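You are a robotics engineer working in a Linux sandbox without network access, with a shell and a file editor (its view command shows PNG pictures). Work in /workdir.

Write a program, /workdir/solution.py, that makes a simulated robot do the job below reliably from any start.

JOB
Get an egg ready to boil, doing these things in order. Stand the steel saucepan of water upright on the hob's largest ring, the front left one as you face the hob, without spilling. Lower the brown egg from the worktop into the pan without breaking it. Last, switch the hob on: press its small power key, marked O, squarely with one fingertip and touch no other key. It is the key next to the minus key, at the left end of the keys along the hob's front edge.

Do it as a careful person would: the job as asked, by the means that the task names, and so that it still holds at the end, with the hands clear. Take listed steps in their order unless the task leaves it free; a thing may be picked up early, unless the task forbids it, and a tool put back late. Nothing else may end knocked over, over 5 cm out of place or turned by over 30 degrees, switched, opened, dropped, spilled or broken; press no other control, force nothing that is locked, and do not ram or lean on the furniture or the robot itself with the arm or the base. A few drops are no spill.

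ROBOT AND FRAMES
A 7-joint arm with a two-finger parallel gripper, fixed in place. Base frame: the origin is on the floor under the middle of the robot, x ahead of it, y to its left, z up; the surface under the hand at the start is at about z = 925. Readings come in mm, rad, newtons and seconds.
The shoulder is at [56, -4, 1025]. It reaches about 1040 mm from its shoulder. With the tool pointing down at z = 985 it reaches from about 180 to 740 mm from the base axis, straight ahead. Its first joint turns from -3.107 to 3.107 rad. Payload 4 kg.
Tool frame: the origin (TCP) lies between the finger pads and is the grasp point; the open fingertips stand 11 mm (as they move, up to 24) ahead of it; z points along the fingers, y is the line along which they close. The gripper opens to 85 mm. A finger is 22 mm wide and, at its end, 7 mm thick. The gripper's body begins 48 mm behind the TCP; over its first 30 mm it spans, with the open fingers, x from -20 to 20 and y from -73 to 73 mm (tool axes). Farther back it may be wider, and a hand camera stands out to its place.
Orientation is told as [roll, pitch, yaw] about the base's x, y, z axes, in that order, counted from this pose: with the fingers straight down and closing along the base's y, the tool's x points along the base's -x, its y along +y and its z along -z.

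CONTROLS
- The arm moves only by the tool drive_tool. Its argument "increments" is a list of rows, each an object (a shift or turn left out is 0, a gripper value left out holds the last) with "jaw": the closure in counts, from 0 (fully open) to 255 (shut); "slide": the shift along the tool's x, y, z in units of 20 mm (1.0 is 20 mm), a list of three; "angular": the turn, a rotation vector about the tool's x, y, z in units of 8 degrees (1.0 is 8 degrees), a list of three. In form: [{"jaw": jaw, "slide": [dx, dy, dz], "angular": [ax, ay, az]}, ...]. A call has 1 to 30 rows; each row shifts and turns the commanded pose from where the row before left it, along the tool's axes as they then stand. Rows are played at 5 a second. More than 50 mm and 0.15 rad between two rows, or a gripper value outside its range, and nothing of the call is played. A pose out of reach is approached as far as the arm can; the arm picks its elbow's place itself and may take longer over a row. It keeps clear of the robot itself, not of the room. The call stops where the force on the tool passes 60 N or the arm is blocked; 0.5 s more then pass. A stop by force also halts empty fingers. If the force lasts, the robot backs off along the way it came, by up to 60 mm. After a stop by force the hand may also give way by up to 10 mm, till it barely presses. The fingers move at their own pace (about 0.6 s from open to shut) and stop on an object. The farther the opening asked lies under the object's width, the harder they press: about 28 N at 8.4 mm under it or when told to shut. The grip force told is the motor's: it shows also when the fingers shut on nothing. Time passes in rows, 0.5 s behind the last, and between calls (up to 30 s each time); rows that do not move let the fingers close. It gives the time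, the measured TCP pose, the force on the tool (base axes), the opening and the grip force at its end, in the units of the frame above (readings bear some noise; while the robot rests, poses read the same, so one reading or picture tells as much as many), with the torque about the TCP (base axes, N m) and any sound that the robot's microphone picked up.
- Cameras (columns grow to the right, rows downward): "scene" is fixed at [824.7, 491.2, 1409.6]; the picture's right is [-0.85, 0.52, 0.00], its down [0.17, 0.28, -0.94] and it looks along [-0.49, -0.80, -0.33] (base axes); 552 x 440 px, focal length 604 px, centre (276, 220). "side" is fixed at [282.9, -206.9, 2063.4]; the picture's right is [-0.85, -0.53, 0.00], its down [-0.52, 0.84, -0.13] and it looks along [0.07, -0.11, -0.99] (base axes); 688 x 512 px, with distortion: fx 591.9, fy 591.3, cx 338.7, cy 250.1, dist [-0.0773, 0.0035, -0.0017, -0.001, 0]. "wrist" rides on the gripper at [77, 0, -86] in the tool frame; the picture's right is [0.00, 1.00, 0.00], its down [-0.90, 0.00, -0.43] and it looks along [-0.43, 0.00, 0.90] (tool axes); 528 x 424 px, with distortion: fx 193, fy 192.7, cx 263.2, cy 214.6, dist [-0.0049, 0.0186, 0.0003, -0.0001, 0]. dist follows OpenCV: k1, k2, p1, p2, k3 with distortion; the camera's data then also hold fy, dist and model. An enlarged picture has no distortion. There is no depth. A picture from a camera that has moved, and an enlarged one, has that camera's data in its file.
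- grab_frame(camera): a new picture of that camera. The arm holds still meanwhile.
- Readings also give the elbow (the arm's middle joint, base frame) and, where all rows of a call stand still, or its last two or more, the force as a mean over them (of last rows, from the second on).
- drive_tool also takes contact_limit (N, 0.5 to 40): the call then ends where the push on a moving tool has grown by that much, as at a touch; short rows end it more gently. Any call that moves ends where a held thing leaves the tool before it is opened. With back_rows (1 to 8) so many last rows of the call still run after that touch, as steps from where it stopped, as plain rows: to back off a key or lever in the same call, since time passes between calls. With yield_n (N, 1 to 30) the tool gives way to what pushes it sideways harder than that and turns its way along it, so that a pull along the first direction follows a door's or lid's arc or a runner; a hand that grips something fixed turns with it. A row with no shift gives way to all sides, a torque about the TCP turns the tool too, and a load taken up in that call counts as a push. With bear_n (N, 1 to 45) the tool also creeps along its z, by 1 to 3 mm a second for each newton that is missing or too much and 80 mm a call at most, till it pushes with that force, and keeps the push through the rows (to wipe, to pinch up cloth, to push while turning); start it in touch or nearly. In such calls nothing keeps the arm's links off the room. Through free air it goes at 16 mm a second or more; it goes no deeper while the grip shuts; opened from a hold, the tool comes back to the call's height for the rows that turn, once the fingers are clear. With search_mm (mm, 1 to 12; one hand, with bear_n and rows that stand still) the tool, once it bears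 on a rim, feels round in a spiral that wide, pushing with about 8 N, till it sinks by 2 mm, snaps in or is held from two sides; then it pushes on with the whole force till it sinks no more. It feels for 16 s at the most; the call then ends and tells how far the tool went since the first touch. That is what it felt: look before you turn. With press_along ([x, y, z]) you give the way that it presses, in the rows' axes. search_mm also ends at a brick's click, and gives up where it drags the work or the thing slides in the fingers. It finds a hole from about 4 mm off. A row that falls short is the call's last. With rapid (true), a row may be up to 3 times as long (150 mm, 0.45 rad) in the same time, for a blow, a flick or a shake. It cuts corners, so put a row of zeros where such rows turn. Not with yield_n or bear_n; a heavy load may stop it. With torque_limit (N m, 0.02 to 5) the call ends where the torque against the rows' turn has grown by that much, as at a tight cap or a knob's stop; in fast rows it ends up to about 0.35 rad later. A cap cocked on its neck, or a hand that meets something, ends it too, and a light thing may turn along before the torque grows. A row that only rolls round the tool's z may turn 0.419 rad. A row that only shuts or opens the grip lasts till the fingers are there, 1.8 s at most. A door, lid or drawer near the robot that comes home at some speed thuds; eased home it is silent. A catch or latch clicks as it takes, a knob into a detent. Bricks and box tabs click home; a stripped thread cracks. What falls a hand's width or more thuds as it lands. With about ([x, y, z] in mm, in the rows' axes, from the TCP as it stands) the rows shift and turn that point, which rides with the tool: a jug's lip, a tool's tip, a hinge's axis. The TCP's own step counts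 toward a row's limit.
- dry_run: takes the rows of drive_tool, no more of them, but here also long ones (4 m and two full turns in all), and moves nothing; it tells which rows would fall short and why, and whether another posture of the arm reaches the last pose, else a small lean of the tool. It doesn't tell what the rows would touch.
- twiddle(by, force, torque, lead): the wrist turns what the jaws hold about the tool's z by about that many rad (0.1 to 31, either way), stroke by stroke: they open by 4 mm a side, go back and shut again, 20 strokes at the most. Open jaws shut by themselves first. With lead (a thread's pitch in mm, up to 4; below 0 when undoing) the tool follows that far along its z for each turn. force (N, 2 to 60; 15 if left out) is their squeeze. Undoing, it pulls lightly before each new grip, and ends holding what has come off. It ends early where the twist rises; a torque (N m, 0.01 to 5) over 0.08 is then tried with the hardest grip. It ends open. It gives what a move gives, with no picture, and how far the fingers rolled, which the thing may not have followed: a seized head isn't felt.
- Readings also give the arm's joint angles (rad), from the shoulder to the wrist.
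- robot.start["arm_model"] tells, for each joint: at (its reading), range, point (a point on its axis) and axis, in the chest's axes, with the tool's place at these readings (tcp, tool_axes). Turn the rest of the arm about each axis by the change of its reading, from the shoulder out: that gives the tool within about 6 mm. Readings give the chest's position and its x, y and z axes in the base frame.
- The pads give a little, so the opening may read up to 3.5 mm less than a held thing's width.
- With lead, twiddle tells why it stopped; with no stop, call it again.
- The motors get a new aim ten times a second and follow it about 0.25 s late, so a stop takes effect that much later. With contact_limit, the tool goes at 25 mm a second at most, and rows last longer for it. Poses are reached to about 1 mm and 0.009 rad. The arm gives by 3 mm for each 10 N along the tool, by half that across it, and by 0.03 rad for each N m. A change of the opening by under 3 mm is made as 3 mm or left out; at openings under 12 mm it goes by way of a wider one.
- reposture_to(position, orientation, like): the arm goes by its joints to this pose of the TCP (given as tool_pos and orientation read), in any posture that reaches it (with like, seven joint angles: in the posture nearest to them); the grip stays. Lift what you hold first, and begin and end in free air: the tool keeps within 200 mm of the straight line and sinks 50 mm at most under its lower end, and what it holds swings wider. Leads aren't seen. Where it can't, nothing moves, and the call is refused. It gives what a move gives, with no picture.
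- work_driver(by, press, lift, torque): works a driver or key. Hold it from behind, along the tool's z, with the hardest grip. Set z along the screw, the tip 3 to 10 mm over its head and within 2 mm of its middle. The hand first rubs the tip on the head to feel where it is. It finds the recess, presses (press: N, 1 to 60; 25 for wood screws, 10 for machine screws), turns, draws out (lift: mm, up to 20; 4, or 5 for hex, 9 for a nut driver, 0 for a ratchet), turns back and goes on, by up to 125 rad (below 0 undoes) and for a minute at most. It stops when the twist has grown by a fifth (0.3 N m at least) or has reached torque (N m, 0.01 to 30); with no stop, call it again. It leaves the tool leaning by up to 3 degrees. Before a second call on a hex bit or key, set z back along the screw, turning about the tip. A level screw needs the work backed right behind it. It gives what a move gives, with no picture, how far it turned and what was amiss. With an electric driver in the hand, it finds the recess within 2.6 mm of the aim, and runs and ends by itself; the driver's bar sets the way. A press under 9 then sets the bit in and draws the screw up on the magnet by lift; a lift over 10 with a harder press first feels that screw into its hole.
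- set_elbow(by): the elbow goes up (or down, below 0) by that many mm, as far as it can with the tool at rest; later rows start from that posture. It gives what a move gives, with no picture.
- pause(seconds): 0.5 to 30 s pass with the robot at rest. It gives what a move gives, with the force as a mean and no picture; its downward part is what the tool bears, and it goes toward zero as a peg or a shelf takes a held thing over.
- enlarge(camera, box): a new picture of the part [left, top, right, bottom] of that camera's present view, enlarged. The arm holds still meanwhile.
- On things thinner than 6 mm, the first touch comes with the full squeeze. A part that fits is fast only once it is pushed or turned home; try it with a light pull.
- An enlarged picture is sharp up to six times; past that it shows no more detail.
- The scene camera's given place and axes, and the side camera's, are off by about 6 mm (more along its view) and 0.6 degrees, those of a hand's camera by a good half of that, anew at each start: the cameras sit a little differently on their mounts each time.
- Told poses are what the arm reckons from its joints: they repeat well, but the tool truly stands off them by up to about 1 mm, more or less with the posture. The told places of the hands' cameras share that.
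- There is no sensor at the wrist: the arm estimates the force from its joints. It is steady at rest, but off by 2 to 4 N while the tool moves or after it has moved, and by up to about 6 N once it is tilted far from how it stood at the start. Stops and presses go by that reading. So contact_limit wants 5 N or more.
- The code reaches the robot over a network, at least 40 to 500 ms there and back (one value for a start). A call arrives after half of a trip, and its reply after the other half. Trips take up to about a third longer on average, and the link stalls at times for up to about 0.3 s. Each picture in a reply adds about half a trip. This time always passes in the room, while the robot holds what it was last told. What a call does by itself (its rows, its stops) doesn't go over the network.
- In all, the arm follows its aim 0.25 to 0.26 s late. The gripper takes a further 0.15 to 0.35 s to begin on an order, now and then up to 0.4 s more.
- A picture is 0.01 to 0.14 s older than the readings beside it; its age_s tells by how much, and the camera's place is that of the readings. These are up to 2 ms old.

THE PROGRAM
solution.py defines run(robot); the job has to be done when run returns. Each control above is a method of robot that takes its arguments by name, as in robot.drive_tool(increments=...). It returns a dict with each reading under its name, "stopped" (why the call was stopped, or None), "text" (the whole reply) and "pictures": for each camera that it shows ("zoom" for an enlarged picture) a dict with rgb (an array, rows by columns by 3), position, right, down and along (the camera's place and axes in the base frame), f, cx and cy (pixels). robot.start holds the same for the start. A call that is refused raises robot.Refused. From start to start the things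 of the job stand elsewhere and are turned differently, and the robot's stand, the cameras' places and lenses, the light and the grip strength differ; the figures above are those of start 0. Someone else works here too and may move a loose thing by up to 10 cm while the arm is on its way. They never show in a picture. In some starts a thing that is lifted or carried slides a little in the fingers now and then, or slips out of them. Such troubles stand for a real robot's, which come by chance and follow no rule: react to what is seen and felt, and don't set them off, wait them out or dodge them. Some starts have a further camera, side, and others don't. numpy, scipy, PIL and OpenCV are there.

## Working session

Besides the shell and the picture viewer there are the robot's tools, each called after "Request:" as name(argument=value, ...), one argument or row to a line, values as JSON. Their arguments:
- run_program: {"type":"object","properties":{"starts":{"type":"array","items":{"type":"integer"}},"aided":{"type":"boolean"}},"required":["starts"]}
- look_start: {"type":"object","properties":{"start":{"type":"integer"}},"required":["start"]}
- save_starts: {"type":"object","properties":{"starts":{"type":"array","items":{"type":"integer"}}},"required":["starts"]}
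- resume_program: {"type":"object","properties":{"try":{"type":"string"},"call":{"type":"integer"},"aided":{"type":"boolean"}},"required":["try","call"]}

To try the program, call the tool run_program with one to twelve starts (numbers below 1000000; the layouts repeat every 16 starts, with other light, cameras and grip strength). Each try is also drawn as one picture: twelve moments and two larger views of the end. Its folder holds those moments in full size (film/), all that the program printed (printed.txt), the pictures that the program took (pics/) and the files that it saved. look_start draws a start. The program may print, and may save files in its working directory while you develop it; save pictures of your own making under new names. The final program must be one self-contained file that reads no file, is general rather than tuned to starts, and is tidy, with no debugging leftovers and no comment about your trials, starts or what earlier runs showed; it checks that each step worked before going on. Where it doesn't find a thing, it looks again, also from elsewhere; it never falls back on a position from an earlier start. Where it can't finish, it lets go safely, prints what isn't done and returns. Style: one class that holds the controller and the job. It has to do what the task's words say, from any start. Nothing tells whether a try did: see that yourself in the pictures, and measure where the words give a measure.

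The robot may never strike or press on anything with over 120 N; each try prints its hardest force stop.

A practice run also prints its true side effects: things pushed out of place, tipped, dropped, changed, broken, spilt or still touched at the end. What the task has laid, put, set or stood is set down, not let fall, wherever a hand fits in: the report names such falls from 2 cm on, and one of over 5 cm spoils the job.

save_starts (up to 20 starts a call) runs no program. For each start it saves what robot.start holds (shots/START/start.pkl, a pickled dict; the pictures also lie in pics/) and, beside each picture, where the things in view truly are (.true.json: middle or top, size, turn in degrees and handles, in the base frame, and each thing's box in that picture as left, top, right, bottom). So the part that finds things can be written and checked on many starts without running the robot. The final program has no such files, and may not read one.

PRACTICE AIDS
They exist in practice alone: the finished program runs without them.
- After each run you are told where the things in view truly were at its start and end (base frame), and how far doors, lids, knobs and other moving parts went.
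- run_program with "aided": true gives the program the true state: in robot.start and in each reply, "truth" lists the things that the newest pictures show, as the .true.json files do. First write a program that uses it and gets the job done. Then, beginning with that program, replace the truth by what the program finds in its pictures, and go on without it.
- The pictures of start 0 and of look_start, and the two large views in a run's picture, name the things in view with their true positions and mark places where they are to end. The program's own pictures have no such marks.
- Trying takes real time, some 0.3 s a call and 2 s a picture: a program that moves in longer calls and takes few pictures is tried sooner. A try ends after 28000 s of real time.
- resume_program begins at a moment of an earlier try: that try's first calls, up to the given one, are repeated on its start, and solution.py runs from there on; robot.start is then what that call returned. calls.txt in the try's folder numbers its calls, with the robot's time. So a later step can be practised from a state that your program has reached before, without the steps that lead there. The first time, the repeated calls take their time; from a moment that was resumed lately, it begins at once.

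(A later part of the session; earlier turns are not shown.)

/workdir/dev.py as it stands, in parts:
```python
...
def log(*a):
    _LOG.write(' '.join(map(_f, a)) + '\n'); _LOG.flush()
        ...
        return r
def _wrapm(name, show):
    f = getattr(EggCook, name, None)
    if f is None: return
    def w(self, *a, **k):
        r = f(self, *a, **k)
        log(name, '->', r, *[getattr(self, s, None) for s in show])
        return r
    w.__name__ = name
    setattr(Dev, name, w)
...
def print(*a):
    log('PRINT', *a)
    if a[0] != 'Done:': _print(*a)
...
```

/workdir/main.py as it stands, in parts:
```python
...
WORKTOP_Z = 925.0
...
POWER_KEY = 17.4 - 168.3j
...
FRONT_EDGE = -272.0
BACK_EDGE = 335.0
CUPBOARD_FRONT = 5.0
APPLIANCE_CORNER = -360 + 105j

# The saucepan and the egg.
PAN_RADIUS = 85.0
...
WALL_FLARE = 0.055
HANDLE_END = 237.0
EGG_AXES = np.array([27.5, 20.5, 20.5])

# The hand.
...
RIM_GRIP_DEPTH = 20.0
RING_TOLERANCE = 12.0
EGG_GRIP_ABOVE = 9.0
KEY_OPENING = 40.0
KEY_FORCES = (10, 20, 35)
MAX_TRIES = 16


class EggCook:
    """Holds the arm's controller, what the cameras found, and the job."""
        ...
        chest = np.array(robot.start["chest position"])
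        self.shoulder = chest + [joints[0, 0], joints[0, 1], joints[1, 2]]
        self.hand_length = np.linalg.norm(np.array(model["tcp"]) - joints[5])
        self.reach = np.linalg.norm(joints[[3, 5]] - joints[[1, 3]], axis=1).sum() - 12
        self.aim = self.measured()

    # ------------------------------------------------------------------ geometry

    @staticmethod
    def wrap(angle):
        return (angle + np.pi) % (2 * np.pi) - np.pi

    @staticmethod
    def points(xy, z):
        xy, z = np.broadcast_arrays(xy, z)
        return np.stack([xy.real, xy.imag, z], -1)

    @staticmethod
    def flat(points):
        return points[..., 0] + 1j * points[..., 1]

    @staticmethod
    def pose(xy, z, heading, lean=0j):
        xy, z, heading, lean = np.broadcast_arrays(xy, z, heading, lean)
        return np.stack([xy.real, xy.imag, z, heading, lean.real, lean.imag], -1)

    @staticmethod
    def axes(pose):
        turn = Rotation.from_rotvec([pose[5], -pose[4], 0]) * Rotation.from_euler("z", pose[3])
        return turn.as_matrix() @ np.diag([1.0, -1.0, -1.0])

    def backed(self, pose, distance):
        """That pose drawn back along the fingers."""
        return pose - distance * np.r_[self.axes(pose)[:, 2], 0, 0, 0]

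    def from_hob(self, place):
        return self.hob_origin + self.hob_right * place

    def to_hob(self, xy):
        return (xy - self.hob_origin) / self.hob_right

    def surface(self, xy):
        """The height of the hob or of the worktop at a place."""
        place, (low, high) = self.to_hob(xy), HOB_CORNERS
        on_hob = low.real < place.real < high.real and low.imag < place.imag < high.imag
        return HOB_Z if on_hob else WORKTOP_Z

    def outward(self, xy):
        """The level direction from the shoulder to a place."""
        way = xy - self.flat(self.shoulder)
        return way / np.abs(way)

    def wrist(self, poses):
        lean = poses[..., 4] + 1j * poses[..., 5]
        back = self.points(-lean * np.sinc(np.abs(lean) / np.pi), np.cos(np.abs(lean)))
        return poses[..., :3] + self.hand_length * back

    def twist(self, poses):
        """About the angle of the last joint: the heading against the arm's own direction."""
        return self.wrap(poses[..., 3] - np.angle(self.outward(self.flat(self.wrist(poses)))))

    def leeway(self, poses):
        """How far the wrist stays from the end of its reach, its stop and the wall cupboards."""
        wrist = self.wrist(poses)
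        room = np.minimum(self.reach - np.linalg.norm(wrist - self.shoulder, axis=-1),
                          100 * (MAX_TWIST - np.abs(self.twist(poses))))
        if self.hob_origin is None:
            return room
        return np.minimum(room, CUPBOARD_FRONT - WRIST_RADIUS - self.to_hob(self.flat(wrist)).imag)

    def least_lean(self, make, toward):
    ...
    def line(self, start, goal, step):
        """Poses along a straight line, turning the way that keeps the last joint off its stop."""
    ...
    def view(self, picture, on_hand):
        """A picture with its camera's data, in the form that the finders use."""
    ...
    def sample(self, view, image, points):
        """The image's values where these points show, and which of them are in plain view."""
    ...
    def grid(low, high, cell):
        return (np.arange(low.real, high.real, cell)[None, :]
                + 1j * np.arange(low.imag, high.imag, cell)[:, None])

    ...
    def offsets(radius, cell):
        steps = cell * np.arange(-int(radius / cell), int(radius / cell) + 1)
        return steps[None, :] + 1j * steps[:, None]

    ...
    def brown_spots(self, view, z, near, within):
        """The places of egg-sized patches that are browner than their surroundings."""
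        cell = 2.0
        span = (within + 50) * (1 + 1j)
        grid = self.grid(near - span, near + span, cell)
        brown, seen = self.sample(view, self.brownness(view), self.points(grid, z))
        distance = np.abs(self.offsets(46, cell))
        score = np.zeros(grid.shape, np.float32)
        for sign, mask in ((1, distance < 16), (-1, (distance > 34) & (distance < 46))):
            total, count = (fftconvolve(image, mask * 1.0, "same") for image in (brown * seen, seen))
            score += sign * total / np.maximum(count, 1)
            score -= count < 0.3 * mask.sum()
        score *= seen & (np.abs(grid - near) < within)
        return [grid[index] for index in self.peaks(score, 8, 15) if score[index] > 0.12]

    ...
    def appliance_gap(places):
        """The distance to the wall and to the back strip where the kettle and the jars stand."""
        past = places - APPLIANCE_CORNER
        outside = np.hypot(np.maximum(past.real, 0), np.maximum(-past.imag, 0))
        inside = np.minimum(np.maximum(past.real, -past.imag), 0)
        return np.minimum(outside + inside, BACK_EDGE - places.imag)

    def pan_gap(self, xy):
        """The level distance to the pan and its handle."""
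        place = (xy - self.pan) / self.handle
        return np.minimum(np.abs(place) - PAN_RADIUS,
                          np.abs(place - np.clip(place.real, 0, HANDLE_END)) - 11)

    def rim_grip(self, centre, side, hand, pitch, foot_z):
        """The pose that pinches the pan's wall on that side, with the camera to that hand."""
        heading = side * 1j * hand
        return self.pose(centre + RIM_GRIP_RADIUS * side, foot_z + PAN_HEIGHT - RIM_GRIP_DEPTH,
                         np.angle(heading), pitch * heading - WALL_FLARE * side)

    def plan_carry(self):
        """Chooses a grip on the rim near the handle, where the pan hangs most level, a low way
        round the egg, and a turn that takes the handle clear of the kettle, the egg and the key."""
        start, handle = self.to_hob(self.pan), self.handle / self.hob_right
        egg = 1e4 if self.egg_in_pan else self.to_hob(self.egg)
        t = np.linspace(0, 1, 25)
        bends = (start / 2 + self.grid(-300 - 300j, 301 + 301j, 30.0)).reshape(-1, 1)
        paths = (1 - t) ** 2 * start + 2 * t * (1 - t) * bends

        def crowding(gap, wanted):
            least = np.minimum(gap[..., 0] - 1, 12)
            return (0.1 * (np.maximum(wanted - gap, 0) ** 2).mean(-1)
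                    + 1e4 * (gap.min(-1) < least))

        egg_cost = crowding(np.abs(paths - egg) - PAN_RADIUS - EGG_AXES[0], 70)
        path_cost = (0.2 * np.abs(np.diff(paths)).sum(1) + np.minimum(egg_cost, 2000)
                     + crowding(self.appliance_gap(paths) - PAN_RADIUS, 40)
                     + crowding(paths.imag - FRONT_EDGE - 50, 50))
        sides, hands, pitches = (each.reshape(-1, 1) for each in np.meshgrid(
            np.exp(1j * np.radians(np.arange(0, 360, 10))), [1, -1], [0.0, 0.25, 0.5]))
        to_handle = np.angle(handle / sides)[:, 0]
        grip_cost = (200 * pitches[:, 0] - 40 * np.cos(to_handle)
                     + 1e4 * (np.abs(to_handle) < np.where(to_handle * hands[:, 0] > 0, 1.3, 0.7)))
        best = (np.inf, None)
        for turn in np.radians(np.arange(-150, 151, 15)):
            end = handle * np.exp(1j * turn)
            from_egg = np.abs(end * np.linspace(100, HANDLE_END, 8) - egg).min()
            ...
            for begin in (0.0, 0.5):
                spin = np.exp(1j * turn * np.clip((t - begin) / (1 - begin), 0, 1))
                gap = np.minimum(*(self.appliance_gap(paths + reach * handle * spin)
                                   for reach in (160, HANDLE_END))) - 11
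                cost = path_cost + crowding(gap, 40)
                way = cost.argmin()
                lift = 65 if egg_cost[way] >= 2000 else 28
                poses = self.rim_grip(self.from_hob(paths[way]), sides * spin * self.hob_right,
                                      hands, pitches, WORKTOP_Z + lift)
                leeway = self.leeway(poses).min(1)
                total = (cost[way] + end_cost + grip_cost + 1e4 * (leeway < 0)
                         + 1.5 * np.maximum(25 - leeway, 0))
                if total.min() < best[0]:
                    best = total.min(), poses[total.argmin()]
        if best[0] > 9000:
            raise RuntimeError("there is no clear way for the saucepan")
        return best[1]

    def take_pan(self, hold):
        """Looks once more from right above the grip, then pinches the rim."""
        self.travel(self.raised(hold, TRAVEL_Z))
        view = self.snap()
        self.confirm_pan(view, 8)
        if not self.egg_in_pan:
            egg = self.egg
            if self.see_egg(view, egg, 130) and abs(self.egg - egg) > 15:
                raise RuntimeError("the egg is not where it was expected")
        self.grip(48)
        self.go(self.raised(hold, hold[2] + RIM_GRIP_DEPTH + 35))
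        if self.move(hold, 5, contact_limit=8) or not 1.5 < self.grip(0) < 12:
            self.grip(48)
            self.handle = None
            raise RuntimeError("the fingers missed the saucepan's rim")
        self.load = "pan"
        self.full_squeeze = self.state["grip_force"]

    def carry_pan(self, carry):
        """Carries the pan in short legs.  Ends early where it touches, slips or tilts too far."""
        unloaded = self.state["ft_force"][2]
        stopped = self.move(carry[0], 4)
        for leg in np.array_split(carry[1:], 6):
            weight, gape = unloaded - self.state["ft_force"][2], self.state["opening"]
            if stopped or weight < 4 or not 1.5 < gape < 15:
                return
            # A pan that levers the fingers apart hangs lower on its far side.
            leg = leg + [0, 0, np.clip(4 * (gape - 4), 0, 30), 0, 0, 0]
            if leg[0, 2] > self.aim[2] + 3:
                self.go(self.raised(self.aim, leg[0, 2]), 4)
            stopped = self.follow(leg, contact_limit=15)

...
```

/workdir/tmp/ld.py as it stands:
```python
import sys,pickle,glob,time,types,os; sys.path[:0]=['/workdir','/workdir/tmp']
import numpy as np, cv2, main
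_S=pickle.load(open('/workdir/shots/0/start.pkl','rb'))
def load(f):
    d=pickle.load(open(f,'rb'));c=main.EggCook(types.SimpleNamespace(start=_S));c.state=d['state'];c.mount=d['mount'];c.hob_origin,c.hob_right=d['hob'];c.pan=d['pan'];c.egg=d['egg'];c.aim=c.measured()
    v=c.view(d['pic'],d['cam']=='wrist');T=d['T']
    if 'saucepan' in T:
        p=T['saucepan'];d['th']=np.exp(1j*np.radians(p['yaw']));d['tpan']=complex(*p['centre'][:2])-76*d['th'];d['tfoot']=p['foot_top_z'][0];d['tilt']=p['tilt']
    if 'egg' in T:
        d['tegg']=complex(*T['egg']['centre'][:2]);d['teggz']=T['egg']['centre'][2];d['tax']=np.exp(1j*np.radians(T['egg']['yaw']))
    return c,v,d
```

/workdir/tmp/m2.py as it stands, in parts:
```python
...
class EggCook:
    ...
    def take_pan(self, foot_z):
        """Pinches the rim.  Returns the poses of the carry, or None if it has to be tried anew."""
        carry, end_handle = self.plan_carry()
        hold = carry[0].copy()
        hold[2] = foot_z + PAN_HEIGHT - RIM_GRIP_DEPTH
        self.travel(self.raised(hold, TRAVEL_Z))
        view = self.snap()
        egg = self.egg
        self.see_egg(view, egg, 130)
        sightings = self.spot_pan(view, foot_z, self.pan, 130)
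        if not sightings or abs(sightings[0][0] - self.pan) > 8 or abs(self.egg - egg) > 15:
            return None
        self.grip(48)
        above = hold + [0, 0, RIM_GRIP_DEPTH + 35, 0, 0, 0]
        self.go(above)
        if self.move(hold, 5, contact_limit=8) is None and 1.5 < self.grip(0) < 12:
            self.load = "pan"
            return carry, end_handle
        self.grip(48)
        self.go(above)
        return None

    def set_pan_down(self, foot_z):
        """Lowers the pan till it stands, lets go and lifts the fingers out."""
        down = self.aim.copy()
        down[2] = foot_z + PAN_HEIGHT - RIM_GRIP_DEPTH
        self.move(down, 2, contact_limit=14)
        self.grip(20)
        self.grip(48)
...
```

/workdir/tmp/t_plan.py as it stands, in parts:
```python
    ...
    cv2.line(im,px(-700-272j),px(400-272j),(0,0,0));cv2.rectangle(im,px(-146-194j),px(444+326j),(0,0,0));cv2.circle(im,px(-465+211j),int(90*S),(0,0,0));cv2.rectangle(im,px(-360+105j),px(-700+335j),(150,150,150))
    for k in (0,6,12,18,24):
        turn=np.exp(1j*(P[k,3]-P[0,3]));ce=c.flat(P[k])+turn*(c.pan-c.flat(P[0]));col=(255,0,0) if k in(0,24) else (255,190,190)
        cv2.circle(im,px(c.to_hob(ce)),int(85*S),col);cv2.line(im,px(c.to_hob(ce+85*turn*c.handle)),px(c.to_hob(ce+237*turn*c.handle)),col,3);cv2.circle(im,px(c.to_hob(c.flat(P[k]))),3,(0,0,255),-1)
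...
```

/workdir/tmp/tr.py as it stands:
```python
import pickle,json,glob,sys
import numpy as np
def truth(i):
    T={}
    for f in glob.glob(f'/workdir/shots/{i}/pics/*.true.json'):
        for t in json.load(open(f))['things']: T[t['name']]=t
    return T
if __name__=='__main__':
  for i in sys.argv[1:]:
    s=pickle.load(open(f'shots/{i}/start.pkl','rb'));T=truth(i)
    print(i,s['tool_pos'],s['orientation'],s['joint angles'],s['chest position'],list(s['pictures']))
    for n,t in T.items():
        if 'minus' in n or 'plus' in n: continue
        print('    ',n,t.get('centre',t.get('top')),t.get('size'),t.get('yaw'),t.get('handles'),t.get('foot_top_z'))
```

View /workdir/tmp/a.png

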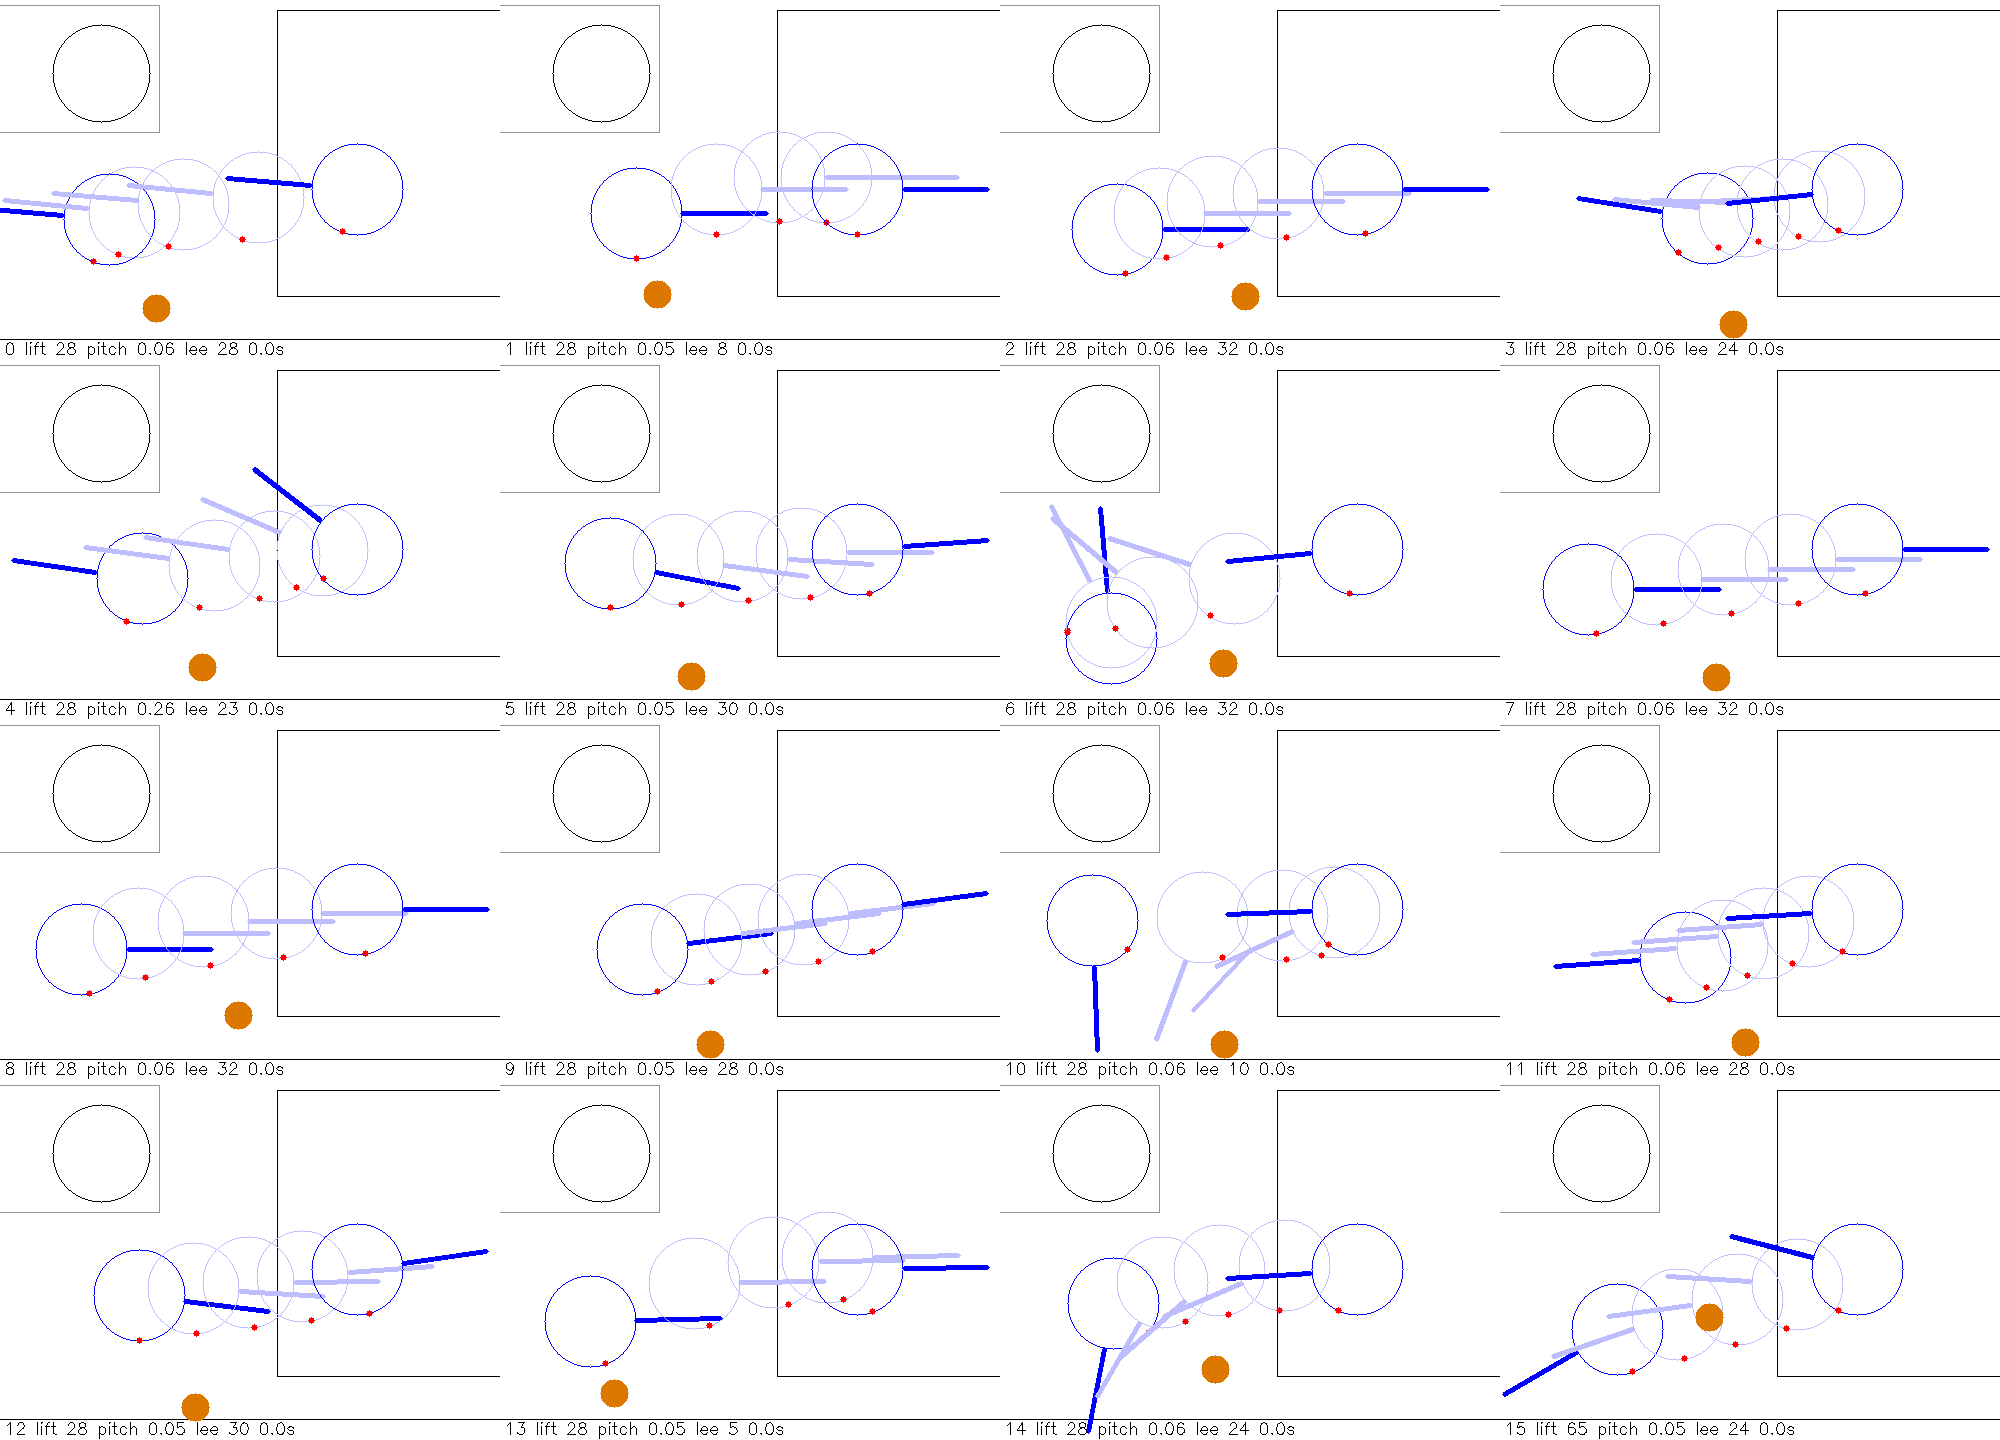

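```bash
cd /workdir; python3 - <<'E'
s=open('main.py').read()
def rep(a,b):
    global s
    assert s.count(a)==1,a
    s=s.replace(a,b)
rep("""        bends = (start / 2 + self.grid(-300 - 300j, 301 + 301j, 30.0)).reshape(-1, 1)
        paths = (1 - t) ** 2 * start + 2 * t * (1 - t) * bends
""","""        bends = self.offsets(200, 50.0).ravel()
        first, second = (each.reshape(-1, 1) for each in np.meshgrid(bends, bends))
        paths = (1 - t) * start + 3 * t * (1 - t) * ((1 - t) * first + t * second)
""")
rep("""                     + crowding(paths.imag - FRONT_EDGE - 50, 50))
""","""                     + crowding(np.abs(paths - POWER_KEY) - PAN_RADIUS - 10, 40)
                     + crowding(paths.imag - FRONT_EDGE - 35, 50))
        chosen = np.argsort(path_cost)[:600]
        paths, path_cost, egg_cost = paths[chosen], path_cost[chosen], egg_cost[chosen]
""")
rep("""            total, count = (fftconvolve(image, mask * 1.0, "same") for image in (brown * seen, seen))
""","""            total, count = (fftconvolve(each, mask * 1.0, "same") for each in (brown * seen, seen))
""")
open('main.py','w').write(s)
E
cd tmp; python3 t_plan.py; cat > t_rand.py <<'E'
from ld import *
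from collections import Counter
rng=np.random.default_rng(0);C=Counter();st=pickle.load(open('/workdir/shots/0/start.pkl','rb'))
for i in range(int(sys.argv[1])):
    c=main.EggCook(types.SimpleNamespace(start=st));c.hob_right=np.exp(-0.75j*np.pi)
    c.hob_origin=289.86-647j+c.hob_right*complex(*rng.uniform(-50,50,2))
    while 1:
        pan=complex(rng.uniform(-580,-240),rng.uniform(-190,10));h=np.exp(1j*rng.uniform(0,6.3));egg=complex(rng.uniform(-520,-175),rng.uniform(-250,-20))
        if abs(pan-egg)>135 and c.appliance_gap(pan+237*h)>0: break
    c.pan,c.handle,c.egg=c.from_hob(pan),h*c.hob_right,c.from_hob(egg)
    try:
        P=c.plan_carry();k='lift%d pitch%.1f'%(P[0,2]-995,np.hypot(*P[0,4:]))
        step=np.linalg.norm(np.diff(P[:,:3],axis=0),axis=1).max();dh=np.diff(P[:,3]);rot=np.abs(c.wrap(dh)).max()
        if step>48 or rot>0.145:k+=' ROW'
    except RuntimeError as e:
        k='fail';print(np.round(pan),np.round(np.degrees(np.angle(h))),np.round(egg),np.round(c.to_hob(0j)))
    C[k]+=1
print(C)
E
python3 t_rand.py 300
```

```text
Counter({'lift28 pitch0.1': 237, 'lift28 pitch0.1 ROW': 17, 'lift28 pitch0.5': 13, 'lift65 pitch0.1': 13, 'lift28 pitch0.3': 11, 'lift28 pitch0.3 ROW': 4, 'lift28 pitch0.5 ROW': 3, 'lift65 pitch0.3': 2})
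```

View /workdir/tmp/a.png

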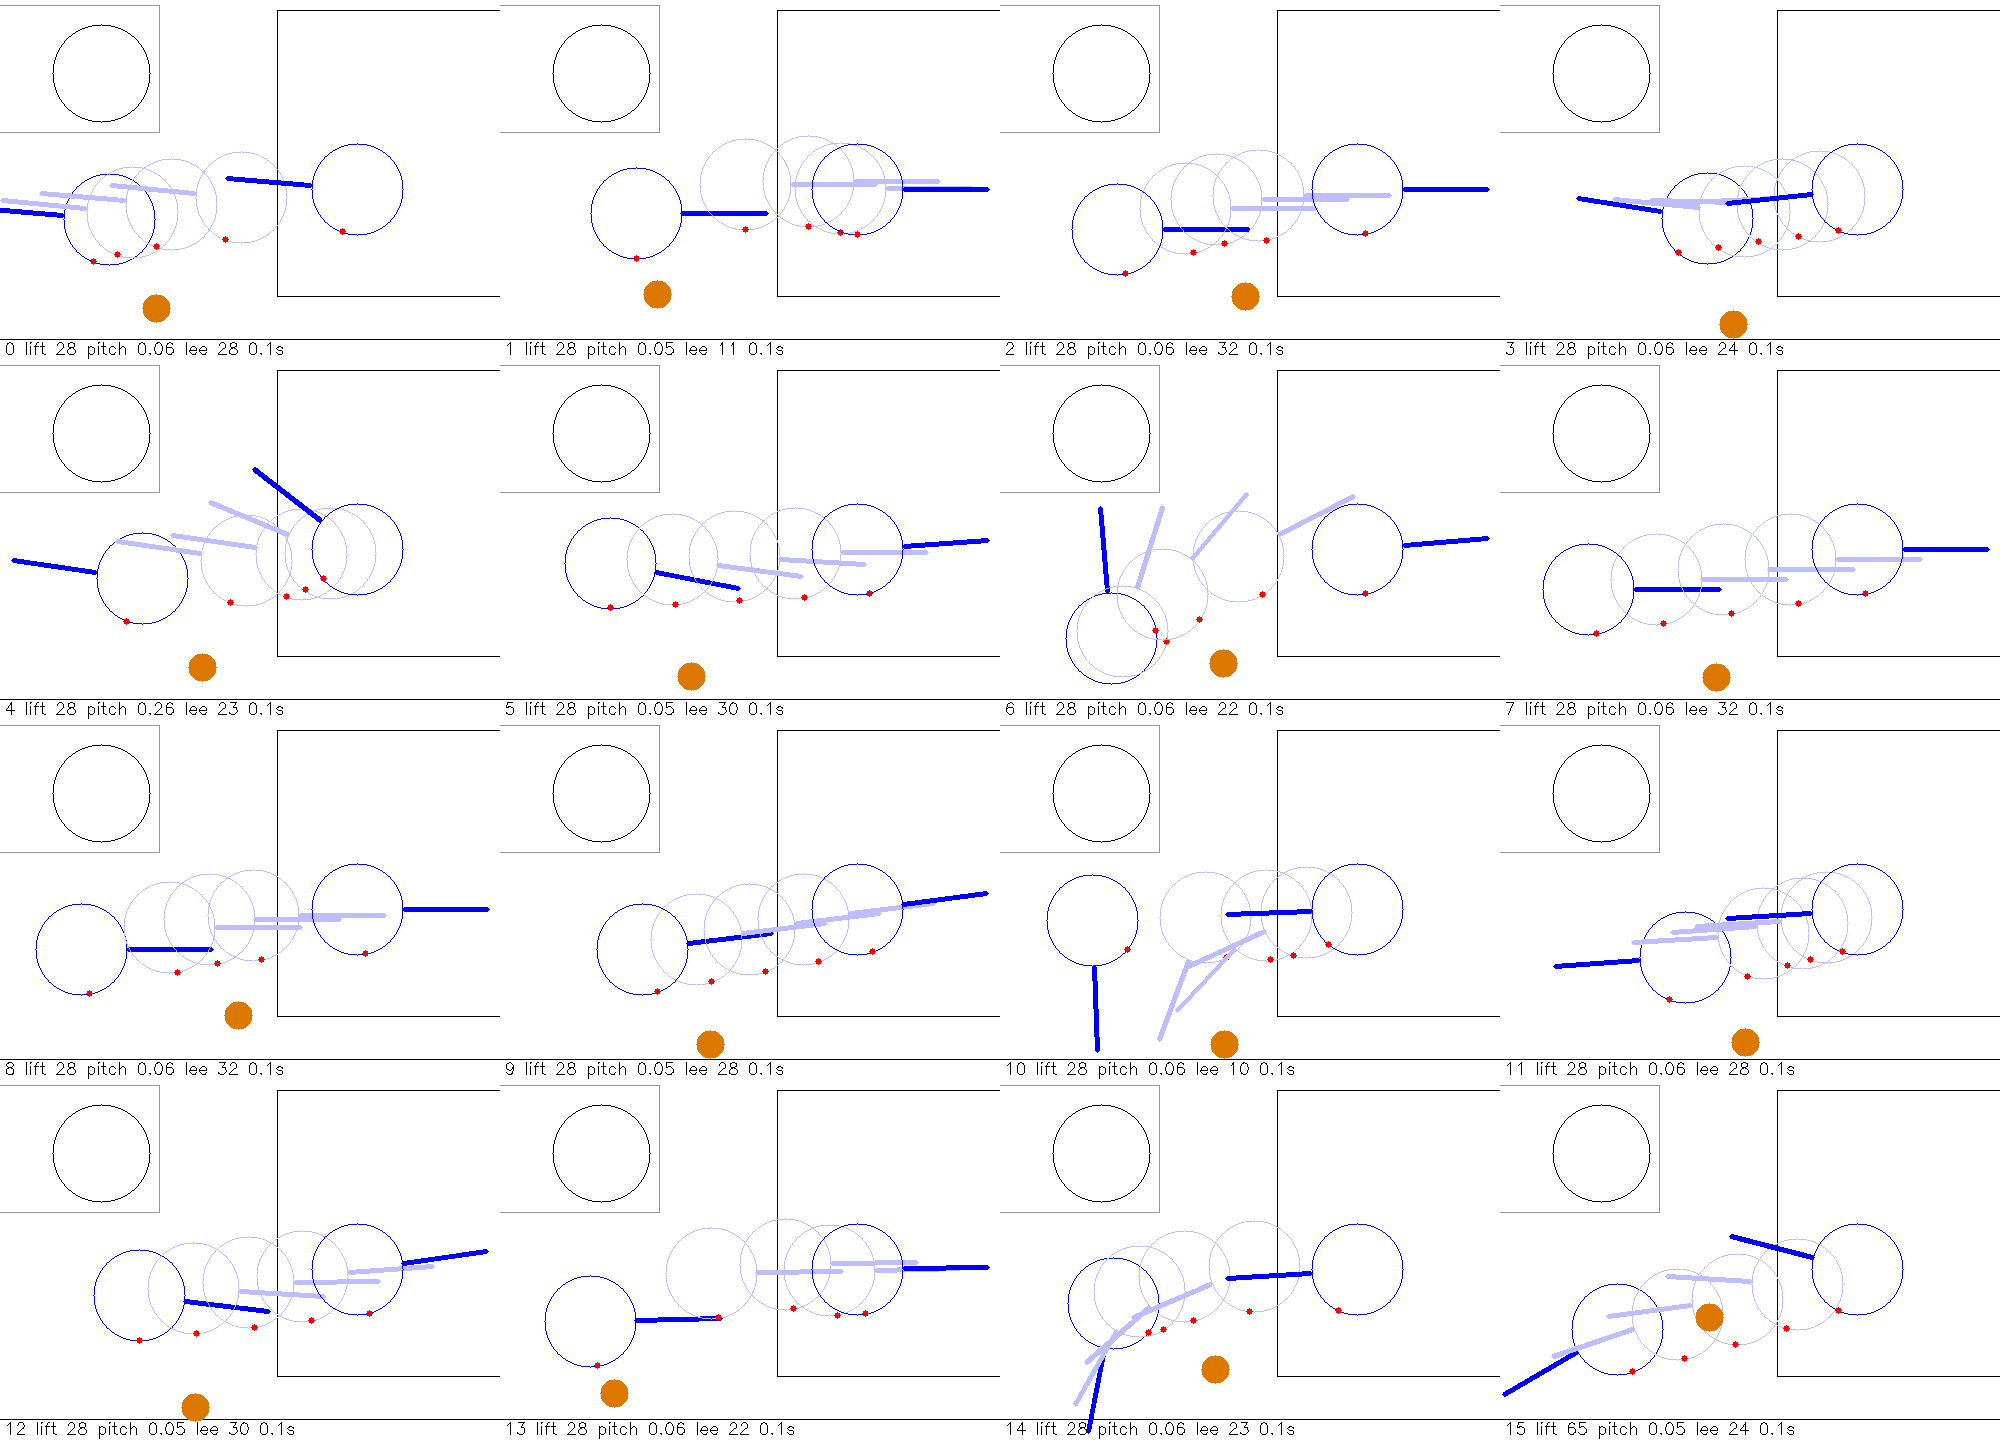

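```bash
cd /workdir/tmp; cat > t_ket.py <<'E'
from ld import *
c,v,d=load('/workdir/runs/010_start6/p08.pkl')
T={}
for f in glob.glob('/workdir/runs/010_start6/p??.pkl'):T.update(pickle.load(open(f,'rb'))['T'])
for n,t in T.items():
    if 'hob' in n: continue
    p=t.get('centre',t.get('top'));print(n,np.round(c.to_hob(complex(*p[:2]))),p[2],t.get('size'),t.get('yaw'),t.get('foot_top_z'),[ (np.round(c.to_hob(complex(*h[:2]))),h[2]) for h in t.get('handles',[])])
ims=[]
import pickle
for i in (0,1):
  st=pickle.load(open('/workdir/shots/%d/start.pkl'%(0 if i==0 else 15),'rb'))
  from tr import truth
  c.hob_origin=complex(*truth(0 if i==0 else 15)['hob front left ring']['top'][:2]);c.hob_right=np.exp(-0.75j*np.pi)
  if 'side' not in st['pictures']: continue
  v=c.view(st['pictures']['side'],False);g=c.grid(-750-300j,100+360j,1.0)[::-1]
  L,_=c.sample(v,v['log'],c.points(c.from_hob(g),990.));im=np.clip(np.exp(L)-8,0,255).astype(np.uint8)[:,:,::-1].copy()
  cv2.circle(im,(750-465,360-211),105,(0,0,255));cv2.rectangle(im,(0,0),(750-360,360-105),(0,255,0));ims.append(im)
ims.append(cv2.resize(cv2.imread('/workdir/runs/010_start6/p08.jpg'),(822,660)))
cv2.imwrite('a.png',np.hstack(ims[-2:]))
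E
python3 t_ket.py | sed 's/np.complex128//g'
```

```text
saucepan (-452-87j) 986.0 [322.0, 170.0, 122.0] -40.0 [925.0, 1047.0] [((-461+15j), 1029.0)]
egg (-242-208j) 945.0 [55.0, 41.0, 41.0] 34.0 [925.0, 966.0] []
cutlery drawer (162-49j) 787.0 None None None [((163-252j), 839.0)]
kettle switch (-483+113j) 963.0 None None None [((-482+108j), 967.0)]
kettle (-463+211j) 1039.0 [219.0, 156.0, 196.0] -160.0 [941.0, 1137.0] [((-379+171j), 1054.0)]
kettle base (-492+224j) 936.0 [179.0, 179.0, 23.0] -160.0 [925.0, 948.0] []
```

View /workdir/tmp/a.png

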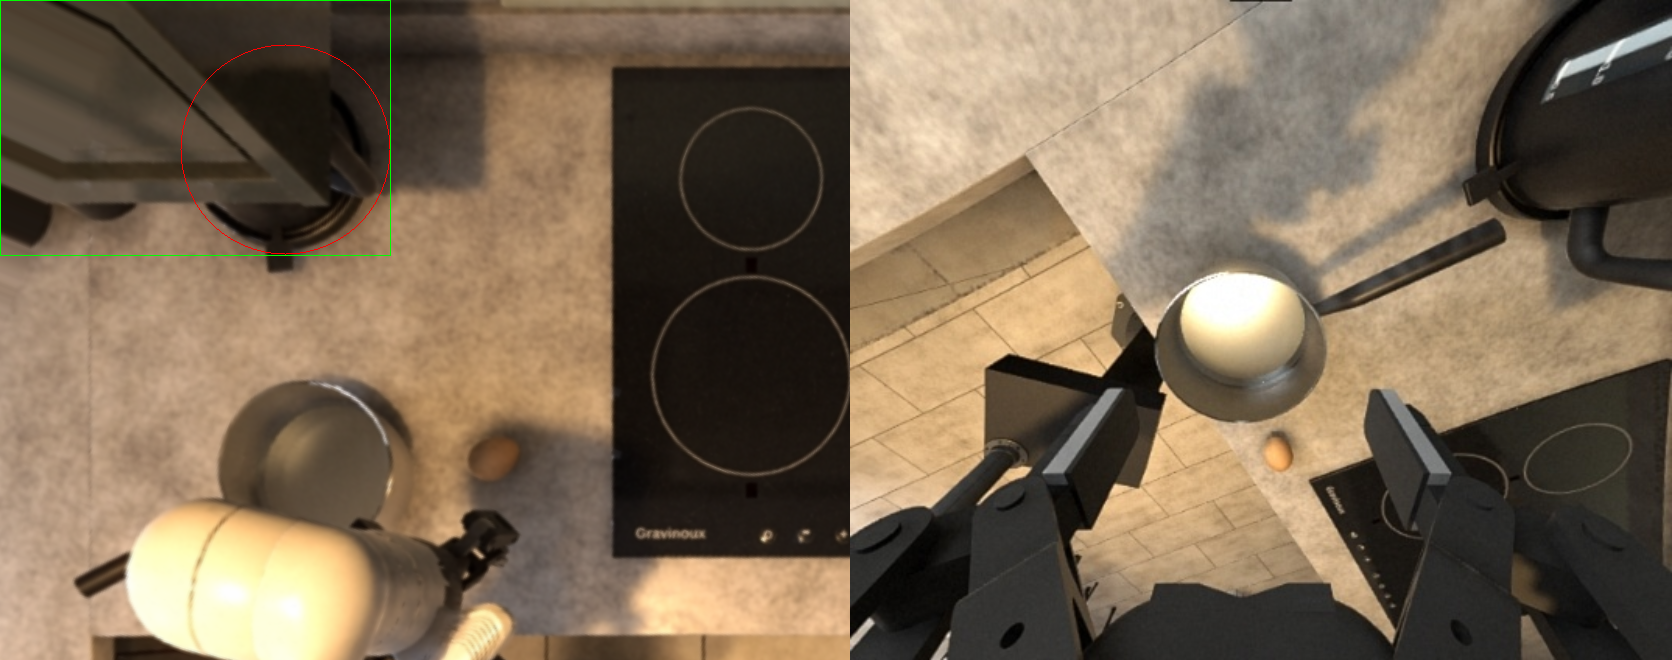

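```bash
cd /workdir; python3 - <<'E'
s=open('main.py').read()
def rep(a,b):
    global s
    assert s.count(a)==1,a
    s=s.replace(a,b)
rep("APPLIANCE_CORNER = -360 + 105j\n","KETTLE = -465 + 211j\nKETTLE_RADIUS = 112.0\n")
rep("""        past = places - APPLIANCE_CORNER
        outside = np.hypot(np.maximum(past.real, 0), np.maximum(-past.imag, 0))
        inside = np.minimum(np.maximum(past.real, -past.imag), 0)
        return np.minimum(outside + inside, BACK_EDGE - places.imag)
""","""        past = places - KETTLE
        strip = np.hypot(np.maximum(past.real, 0), np.maximum(-past.imag, 0)) - KETTLE_RADIUS
        return np.minimum(strip, BACK_EDGE - places.imag)
""")
a=s.index("    def plan_carry(self):");b=s.index("    def take_pan(")
s=s[:a]+'''    @staticmethod
    def crowding(paths, gaps, wanted):
        """The cost of the gaps that paths leave, forbidding where one closes."""
        tight = np.maximum(wanted - gaps[:, 1:], 0) ** 2 * np.abs(np.diff(paths))
        return tight.sum(1) / 4500 + FORBIDDEN * (gaps.min(1) < np.minimum(gaps[:, 0] - 1, 12))

    def pan_paths(self, t, egg):
        """The best curves from the pan to the ring, their costs and the lift that each needs."""
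        bends = self.offsets(300, 60.0).ravel()
        first, second = (each.reshape(-1, 1) for each in np.meshgrid(bends, bends))
        paths = (1 - t) * (self.to_hob(self.pan) + 3 * t * ((1 - t) * first + t * second))
        egg_cost = self.crowding(paths, np.abs(paths - egg) - PAN_RADIUS - EGG_AXES[0], 70)
        cost = (0.2 * np.abs(np.diff(paths)).sum(1) + np.minimum(egg_cost, 2000)
                + self.crowding(paths, self.appliance_gap(paths) - PAN_RADIUS, 40)
                + self.crowding(paths, np.abs(paths - POWER_KEY) - PAN_RADIUS - 10, 40)
                + self.crowding(paths, paths.imag - FRONT_EDGE - 35, 50))
        best = np.argsort(cost)[:600]
        return paths[best], cost[best], np.where(egg_cost[best] < 2000, PAN_LIFT, PAN_LIFT_OVER_EGG)

    def plan_carry(self):
        """Chooses a grip on the rim near the handle, where the pan hangs most level, a low way
        round the egg, and a turn that takes the handle clear of the kettle, the egg and the key."""
        handle = self.handle / self.hob_right
        egg = np.inf if self.egg_in_pan else self.to_hob(self.egg)
        t = np.linspace(0, 1, 33)
        paths, path_cost, lifts = self.pan_paths(t, egg)
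        sides, hands, pitches = (each.reshape(-1, 1) for each in np.meshgrid(
            np.exp(1j * np.radians(np.arange(0, 360, 10))), [1, -1], [0.0, 0.25, 0.5]))
        to_handle = np.angle(handle / sides)[:, 0]
        too_near = np.abs(to_handle) < np.where(to_handle * hands[:, 0] > 0, 1.3, 0.7)
        grip_cost = 200 * pitches[:, 0] - 40 * np.cos(to_handle) + FORBIDDEN * too_near
        least, carry = 0.9 * FORBIDDEN, None
        for turn in np.radians(np.arange(-150, 151, 15)):
            end = handle * np.exp(1j * turn)
            from_egg = np.abs(end * np.linspace(100, HANDLE_END, 8) - egg).min()
            end_cost = (15 * abs(turn) + FORBIDDEN * (abs(np.angle(end / POWER_KEY)) < 1.15)
                        + 60 * max(-end.imag, 0) + 3 * max(150 - from_egg, 0))
            for begin in (0.0, 0.5):
                spin = np.exp(1j * turn * np.clip((t - begin) / (1 - begin), 0, 1))
                gaps = np.minimum(*(self.appliance_gap(paths + reach * handle * spin)
                                    for reach in (160, HANDLE_END))) - HANDLE_RADIUS
                cost = path_cost + self.crowding(paths, gaps, 40)
                way = cost.argmin()
                poses = self.rim_grip(self.from_hob(paths[way]), sides * spin * self.hob_right,
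                                      hands, pitches, WORKTOP_Z + lifts[way])
                leeway = self.leeway(poses).min(1)
                total = (cost[way] + end_cost + grip_cost + FORBIDDEN * (leeway < 0)
                         + 1.5 * np.maximum(25 - leeway, 0))
                if total.min() < least:
                    least, carry = total.min(), poses[total.argmin()]
        if carry is None:
            raise RuntimeError("there is no clear way for the saucepan")
        return np.concatenate([carry[:1]] + [self.line(*ends, 30) for ends in zip(carry, carry[1:])])

'''+s[b:]
rep("np.clip(place.real, 0, HANDLE_END)) - 11)","np.clip(place.real, 0, HANDLE_END)) - HANDLE_RADIUS)")
rep("HANDLE_END = 237.0\n","HANDLE_END = 237.0\nHANDLE_RADIUS = 11.0\n")
rep("RING_TOLERANCE = 12.0\n","PAN_LIFT = 28.0\nPAN_LIFT_OVER_EGG = 65.0\nRING_TOLERANCE = 12.0\n")
rep("MAX_TRIES = 16\n","MAX_TRIES = 24\nFORBIDDEN = 1e4\n")
open('main.py','w').write(s)
E
cd tmp; sed -i 's/for k in (0,6,12,18,24)/for k in np.linspace(0,len(P)-1,7).astype(int)/; s/if k in(0,24)/if k in(0,len(P)-1)/' t_plan.py; python3 t_plan.py; python3 t_rand.py 300; python3 -c "
import cv2;im=cv2.imread('a.png');cv2.imwrite('a.png',cv2.resize(im,None,fx=.7,fy=.7,interpolation=cv2.INTER_AREA))"
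```

```text
(-535-23j) -112.0 (-181-76j) (-299-616j)
(-553-49j) -34.0 (-211-49j) (-272-703j)
(-365-189j) -85.0 (-188-56j) (-277-658j)
(-466-72j) -65.0 (-181-50j) (-267-696j)
Counter({'lift28 pitch0.1': 250, 'lift28 pitch0.5': 24, 'lift28 pitch0.3': 21, 'fail': 4, 'lift65 pitch0.1': 1})
```

View /workdir/tmp/a.png

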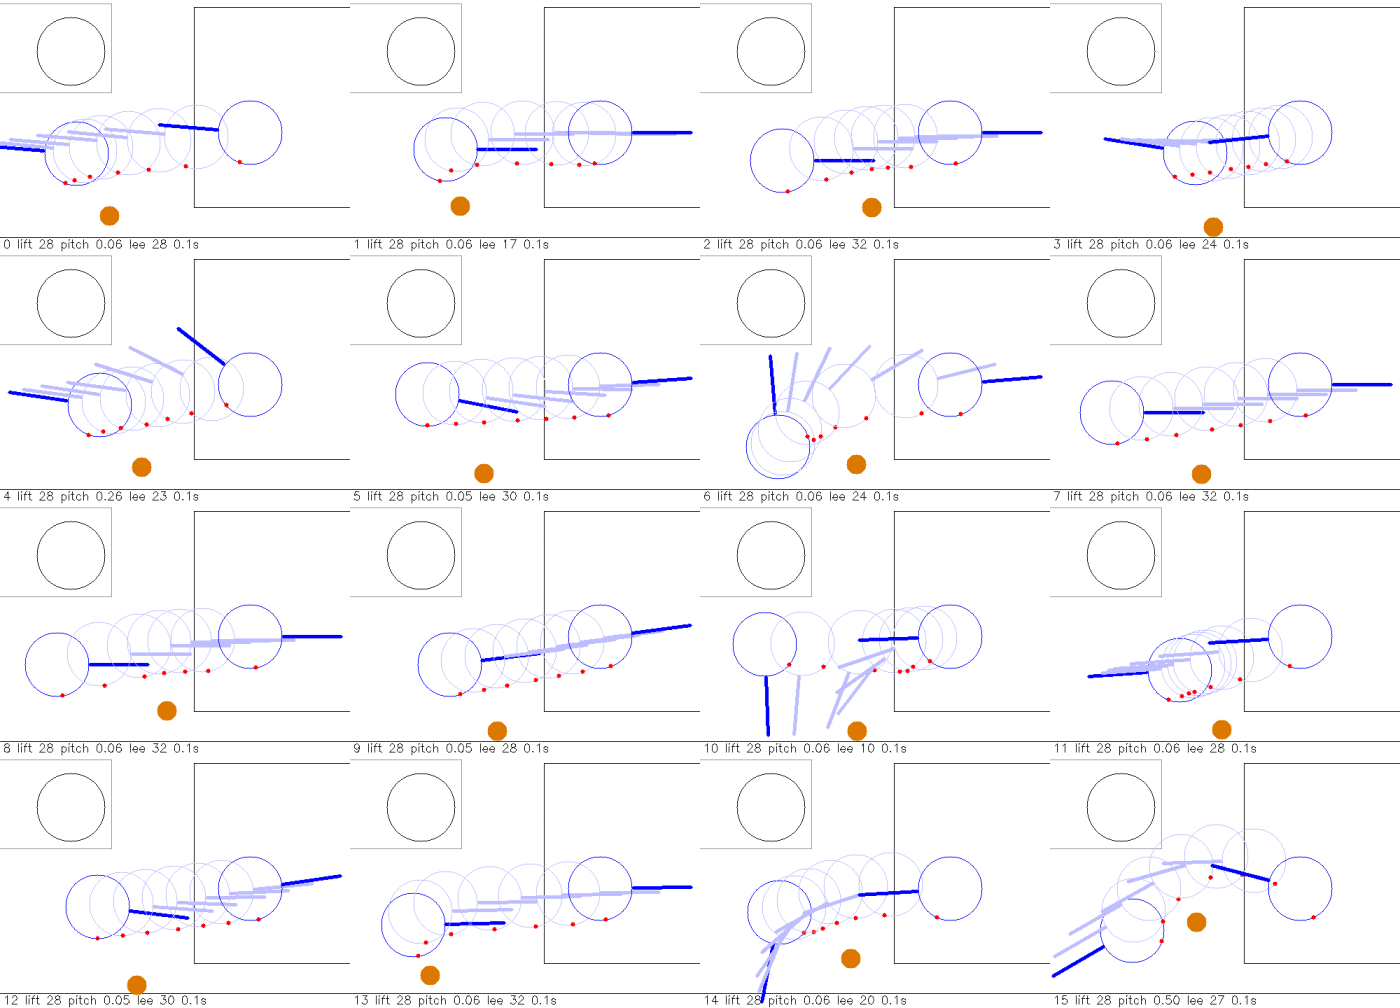

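```bash
cd /workdir; python3 - <<'E'
s=open('main.py').read()
def rep(a,b):
    global s
    assert s.count(a)==1,a
    s=s.replace(a,b)
rep('''        """The best curves from the pan to the ring, their costs and the lift that each needs."""''','''        """The best curves from the pan round the egg to the ring, and their costs."""''')
rep("""        egg_cost = self.crowding(paths, np.abs(paths - egg) - PAN_RADIUS - EGG_AXES[0], 70)
        cost = (0.2 * np.abs(np.diff(paths)).sum(1) + np.minimum(egg_cost, 2000)
""","""        cost = (0.2 * np.abs(np.diff(paths)).sum(1)
                + self.crowding(paths, np.abs(paths - egg) - PAN_RADIUS - EGG_AXES[0], 70)
""")
rep("        return paths[best], cost[best], np.where(egg_cost[best] < 2000, PAN_LIFT, PAN_LIFT_OVER_EGG)\n","        return paths[best], cost[best]\n")
rep('''    def plan_carry(self):
        """Chooses a grip on the rim near the handle, where the pan hangs most level, a low way
        round the egg, and a turn that takes the handle clear of the kettle, the egg and the key."""
''','''    def best_carry(self, lift):
        """Chooses a grip on the rim near the handle, where the pan hangs most level, a way to the
        ring, and a turn that takes the handle clear of the kettle, the egg and the key."""
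''')
rep("        paths, path_cost, lifts = self.pan_paths(t, egg)\n","        paths, path_cost = self.pan_paths(t, egg if lift < PAN_LIFT_OVER_EGG else np.inf)\n")
rep("WORKTOP_Z + lifts[way])","WORKTOP_Z + lift)")
rep("""        if carry is None:
            raise RuntimeError("there is no clear way for the saucepan")
        return np.concatenate([carry[:1]] + [self.line(*ends, 30) for ends in zip(carry, carry[1:])])
""",'''        return carry

    def plan_carry(self):
        """The poses of a low carry, which passes over the egg only if there is no way round."""
        for lift in (PAN_LIFT, PAN_LIFT_OVER_EGG):
            carry = self.best_carry(lift)
            if carry is not None:
                pieces = [self.line(start, goal, 30) for start, goal in zip(carry, carry[1:])]
                return np.concatenate([carry[:1], *pieces])
        raise RuntimeError("there is no clear way for the saucepan")
''')
open('main.py','w').write(s)
s=open('dev.py').read()
s=s.replace("def _wrapm(name, show):","""    def carry_pan(self, carry):
        super().carry_pan(carry)
def _wrapm(name, show):""") if 0 else s
open('dev.py','w').write(s)
E
cd tmp; python3 t_rand.py 300; cd ..; cat main.py dev.py > solution.py
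cat > tmp/res.py <<'E'
import sys,glob,pickle,numpy as np,re
for run in sys.argv[1:]:
  for d in sorted(glob.glob('/workdir/runs/%s_start*'%run),key=lambda s:int(s.split('start')[1])):
    n=int(d.split('start')[1]);L=open(d+'/log.txt').read()
    print('==',n,'L%d'%(n%16),'grips',re.findall(r'255 .* op ([\d.]+) ([\d.]+)',L),'eggtakes',L.count('take_egg ->'),'clicks',L.count('HEARD click'),'max op',max(map(float,re.findall(r"limit': 15.* op ([\d.]+)",L) or [0])))
    for l in L.split('\n'):
        if (('PRINT' in l and 'Done:' not in l) or ('HEARD' in l and 'click' not in l) or ('STOP' in l and not re.search(r"limit': (5|10|14)}",l)) or 'Error' in l): print('   ',l.replace('the force on the tool changed by as much as was asked','touch').replace('contact_limit','cl')[:230])
E
```

```text
Counter({'lift28 pitch0.1': 250, 'lift28 pitch0.5': 24, 'lift28 pitch0.3': 21, 'lift65 pitch0.1': 5})
```

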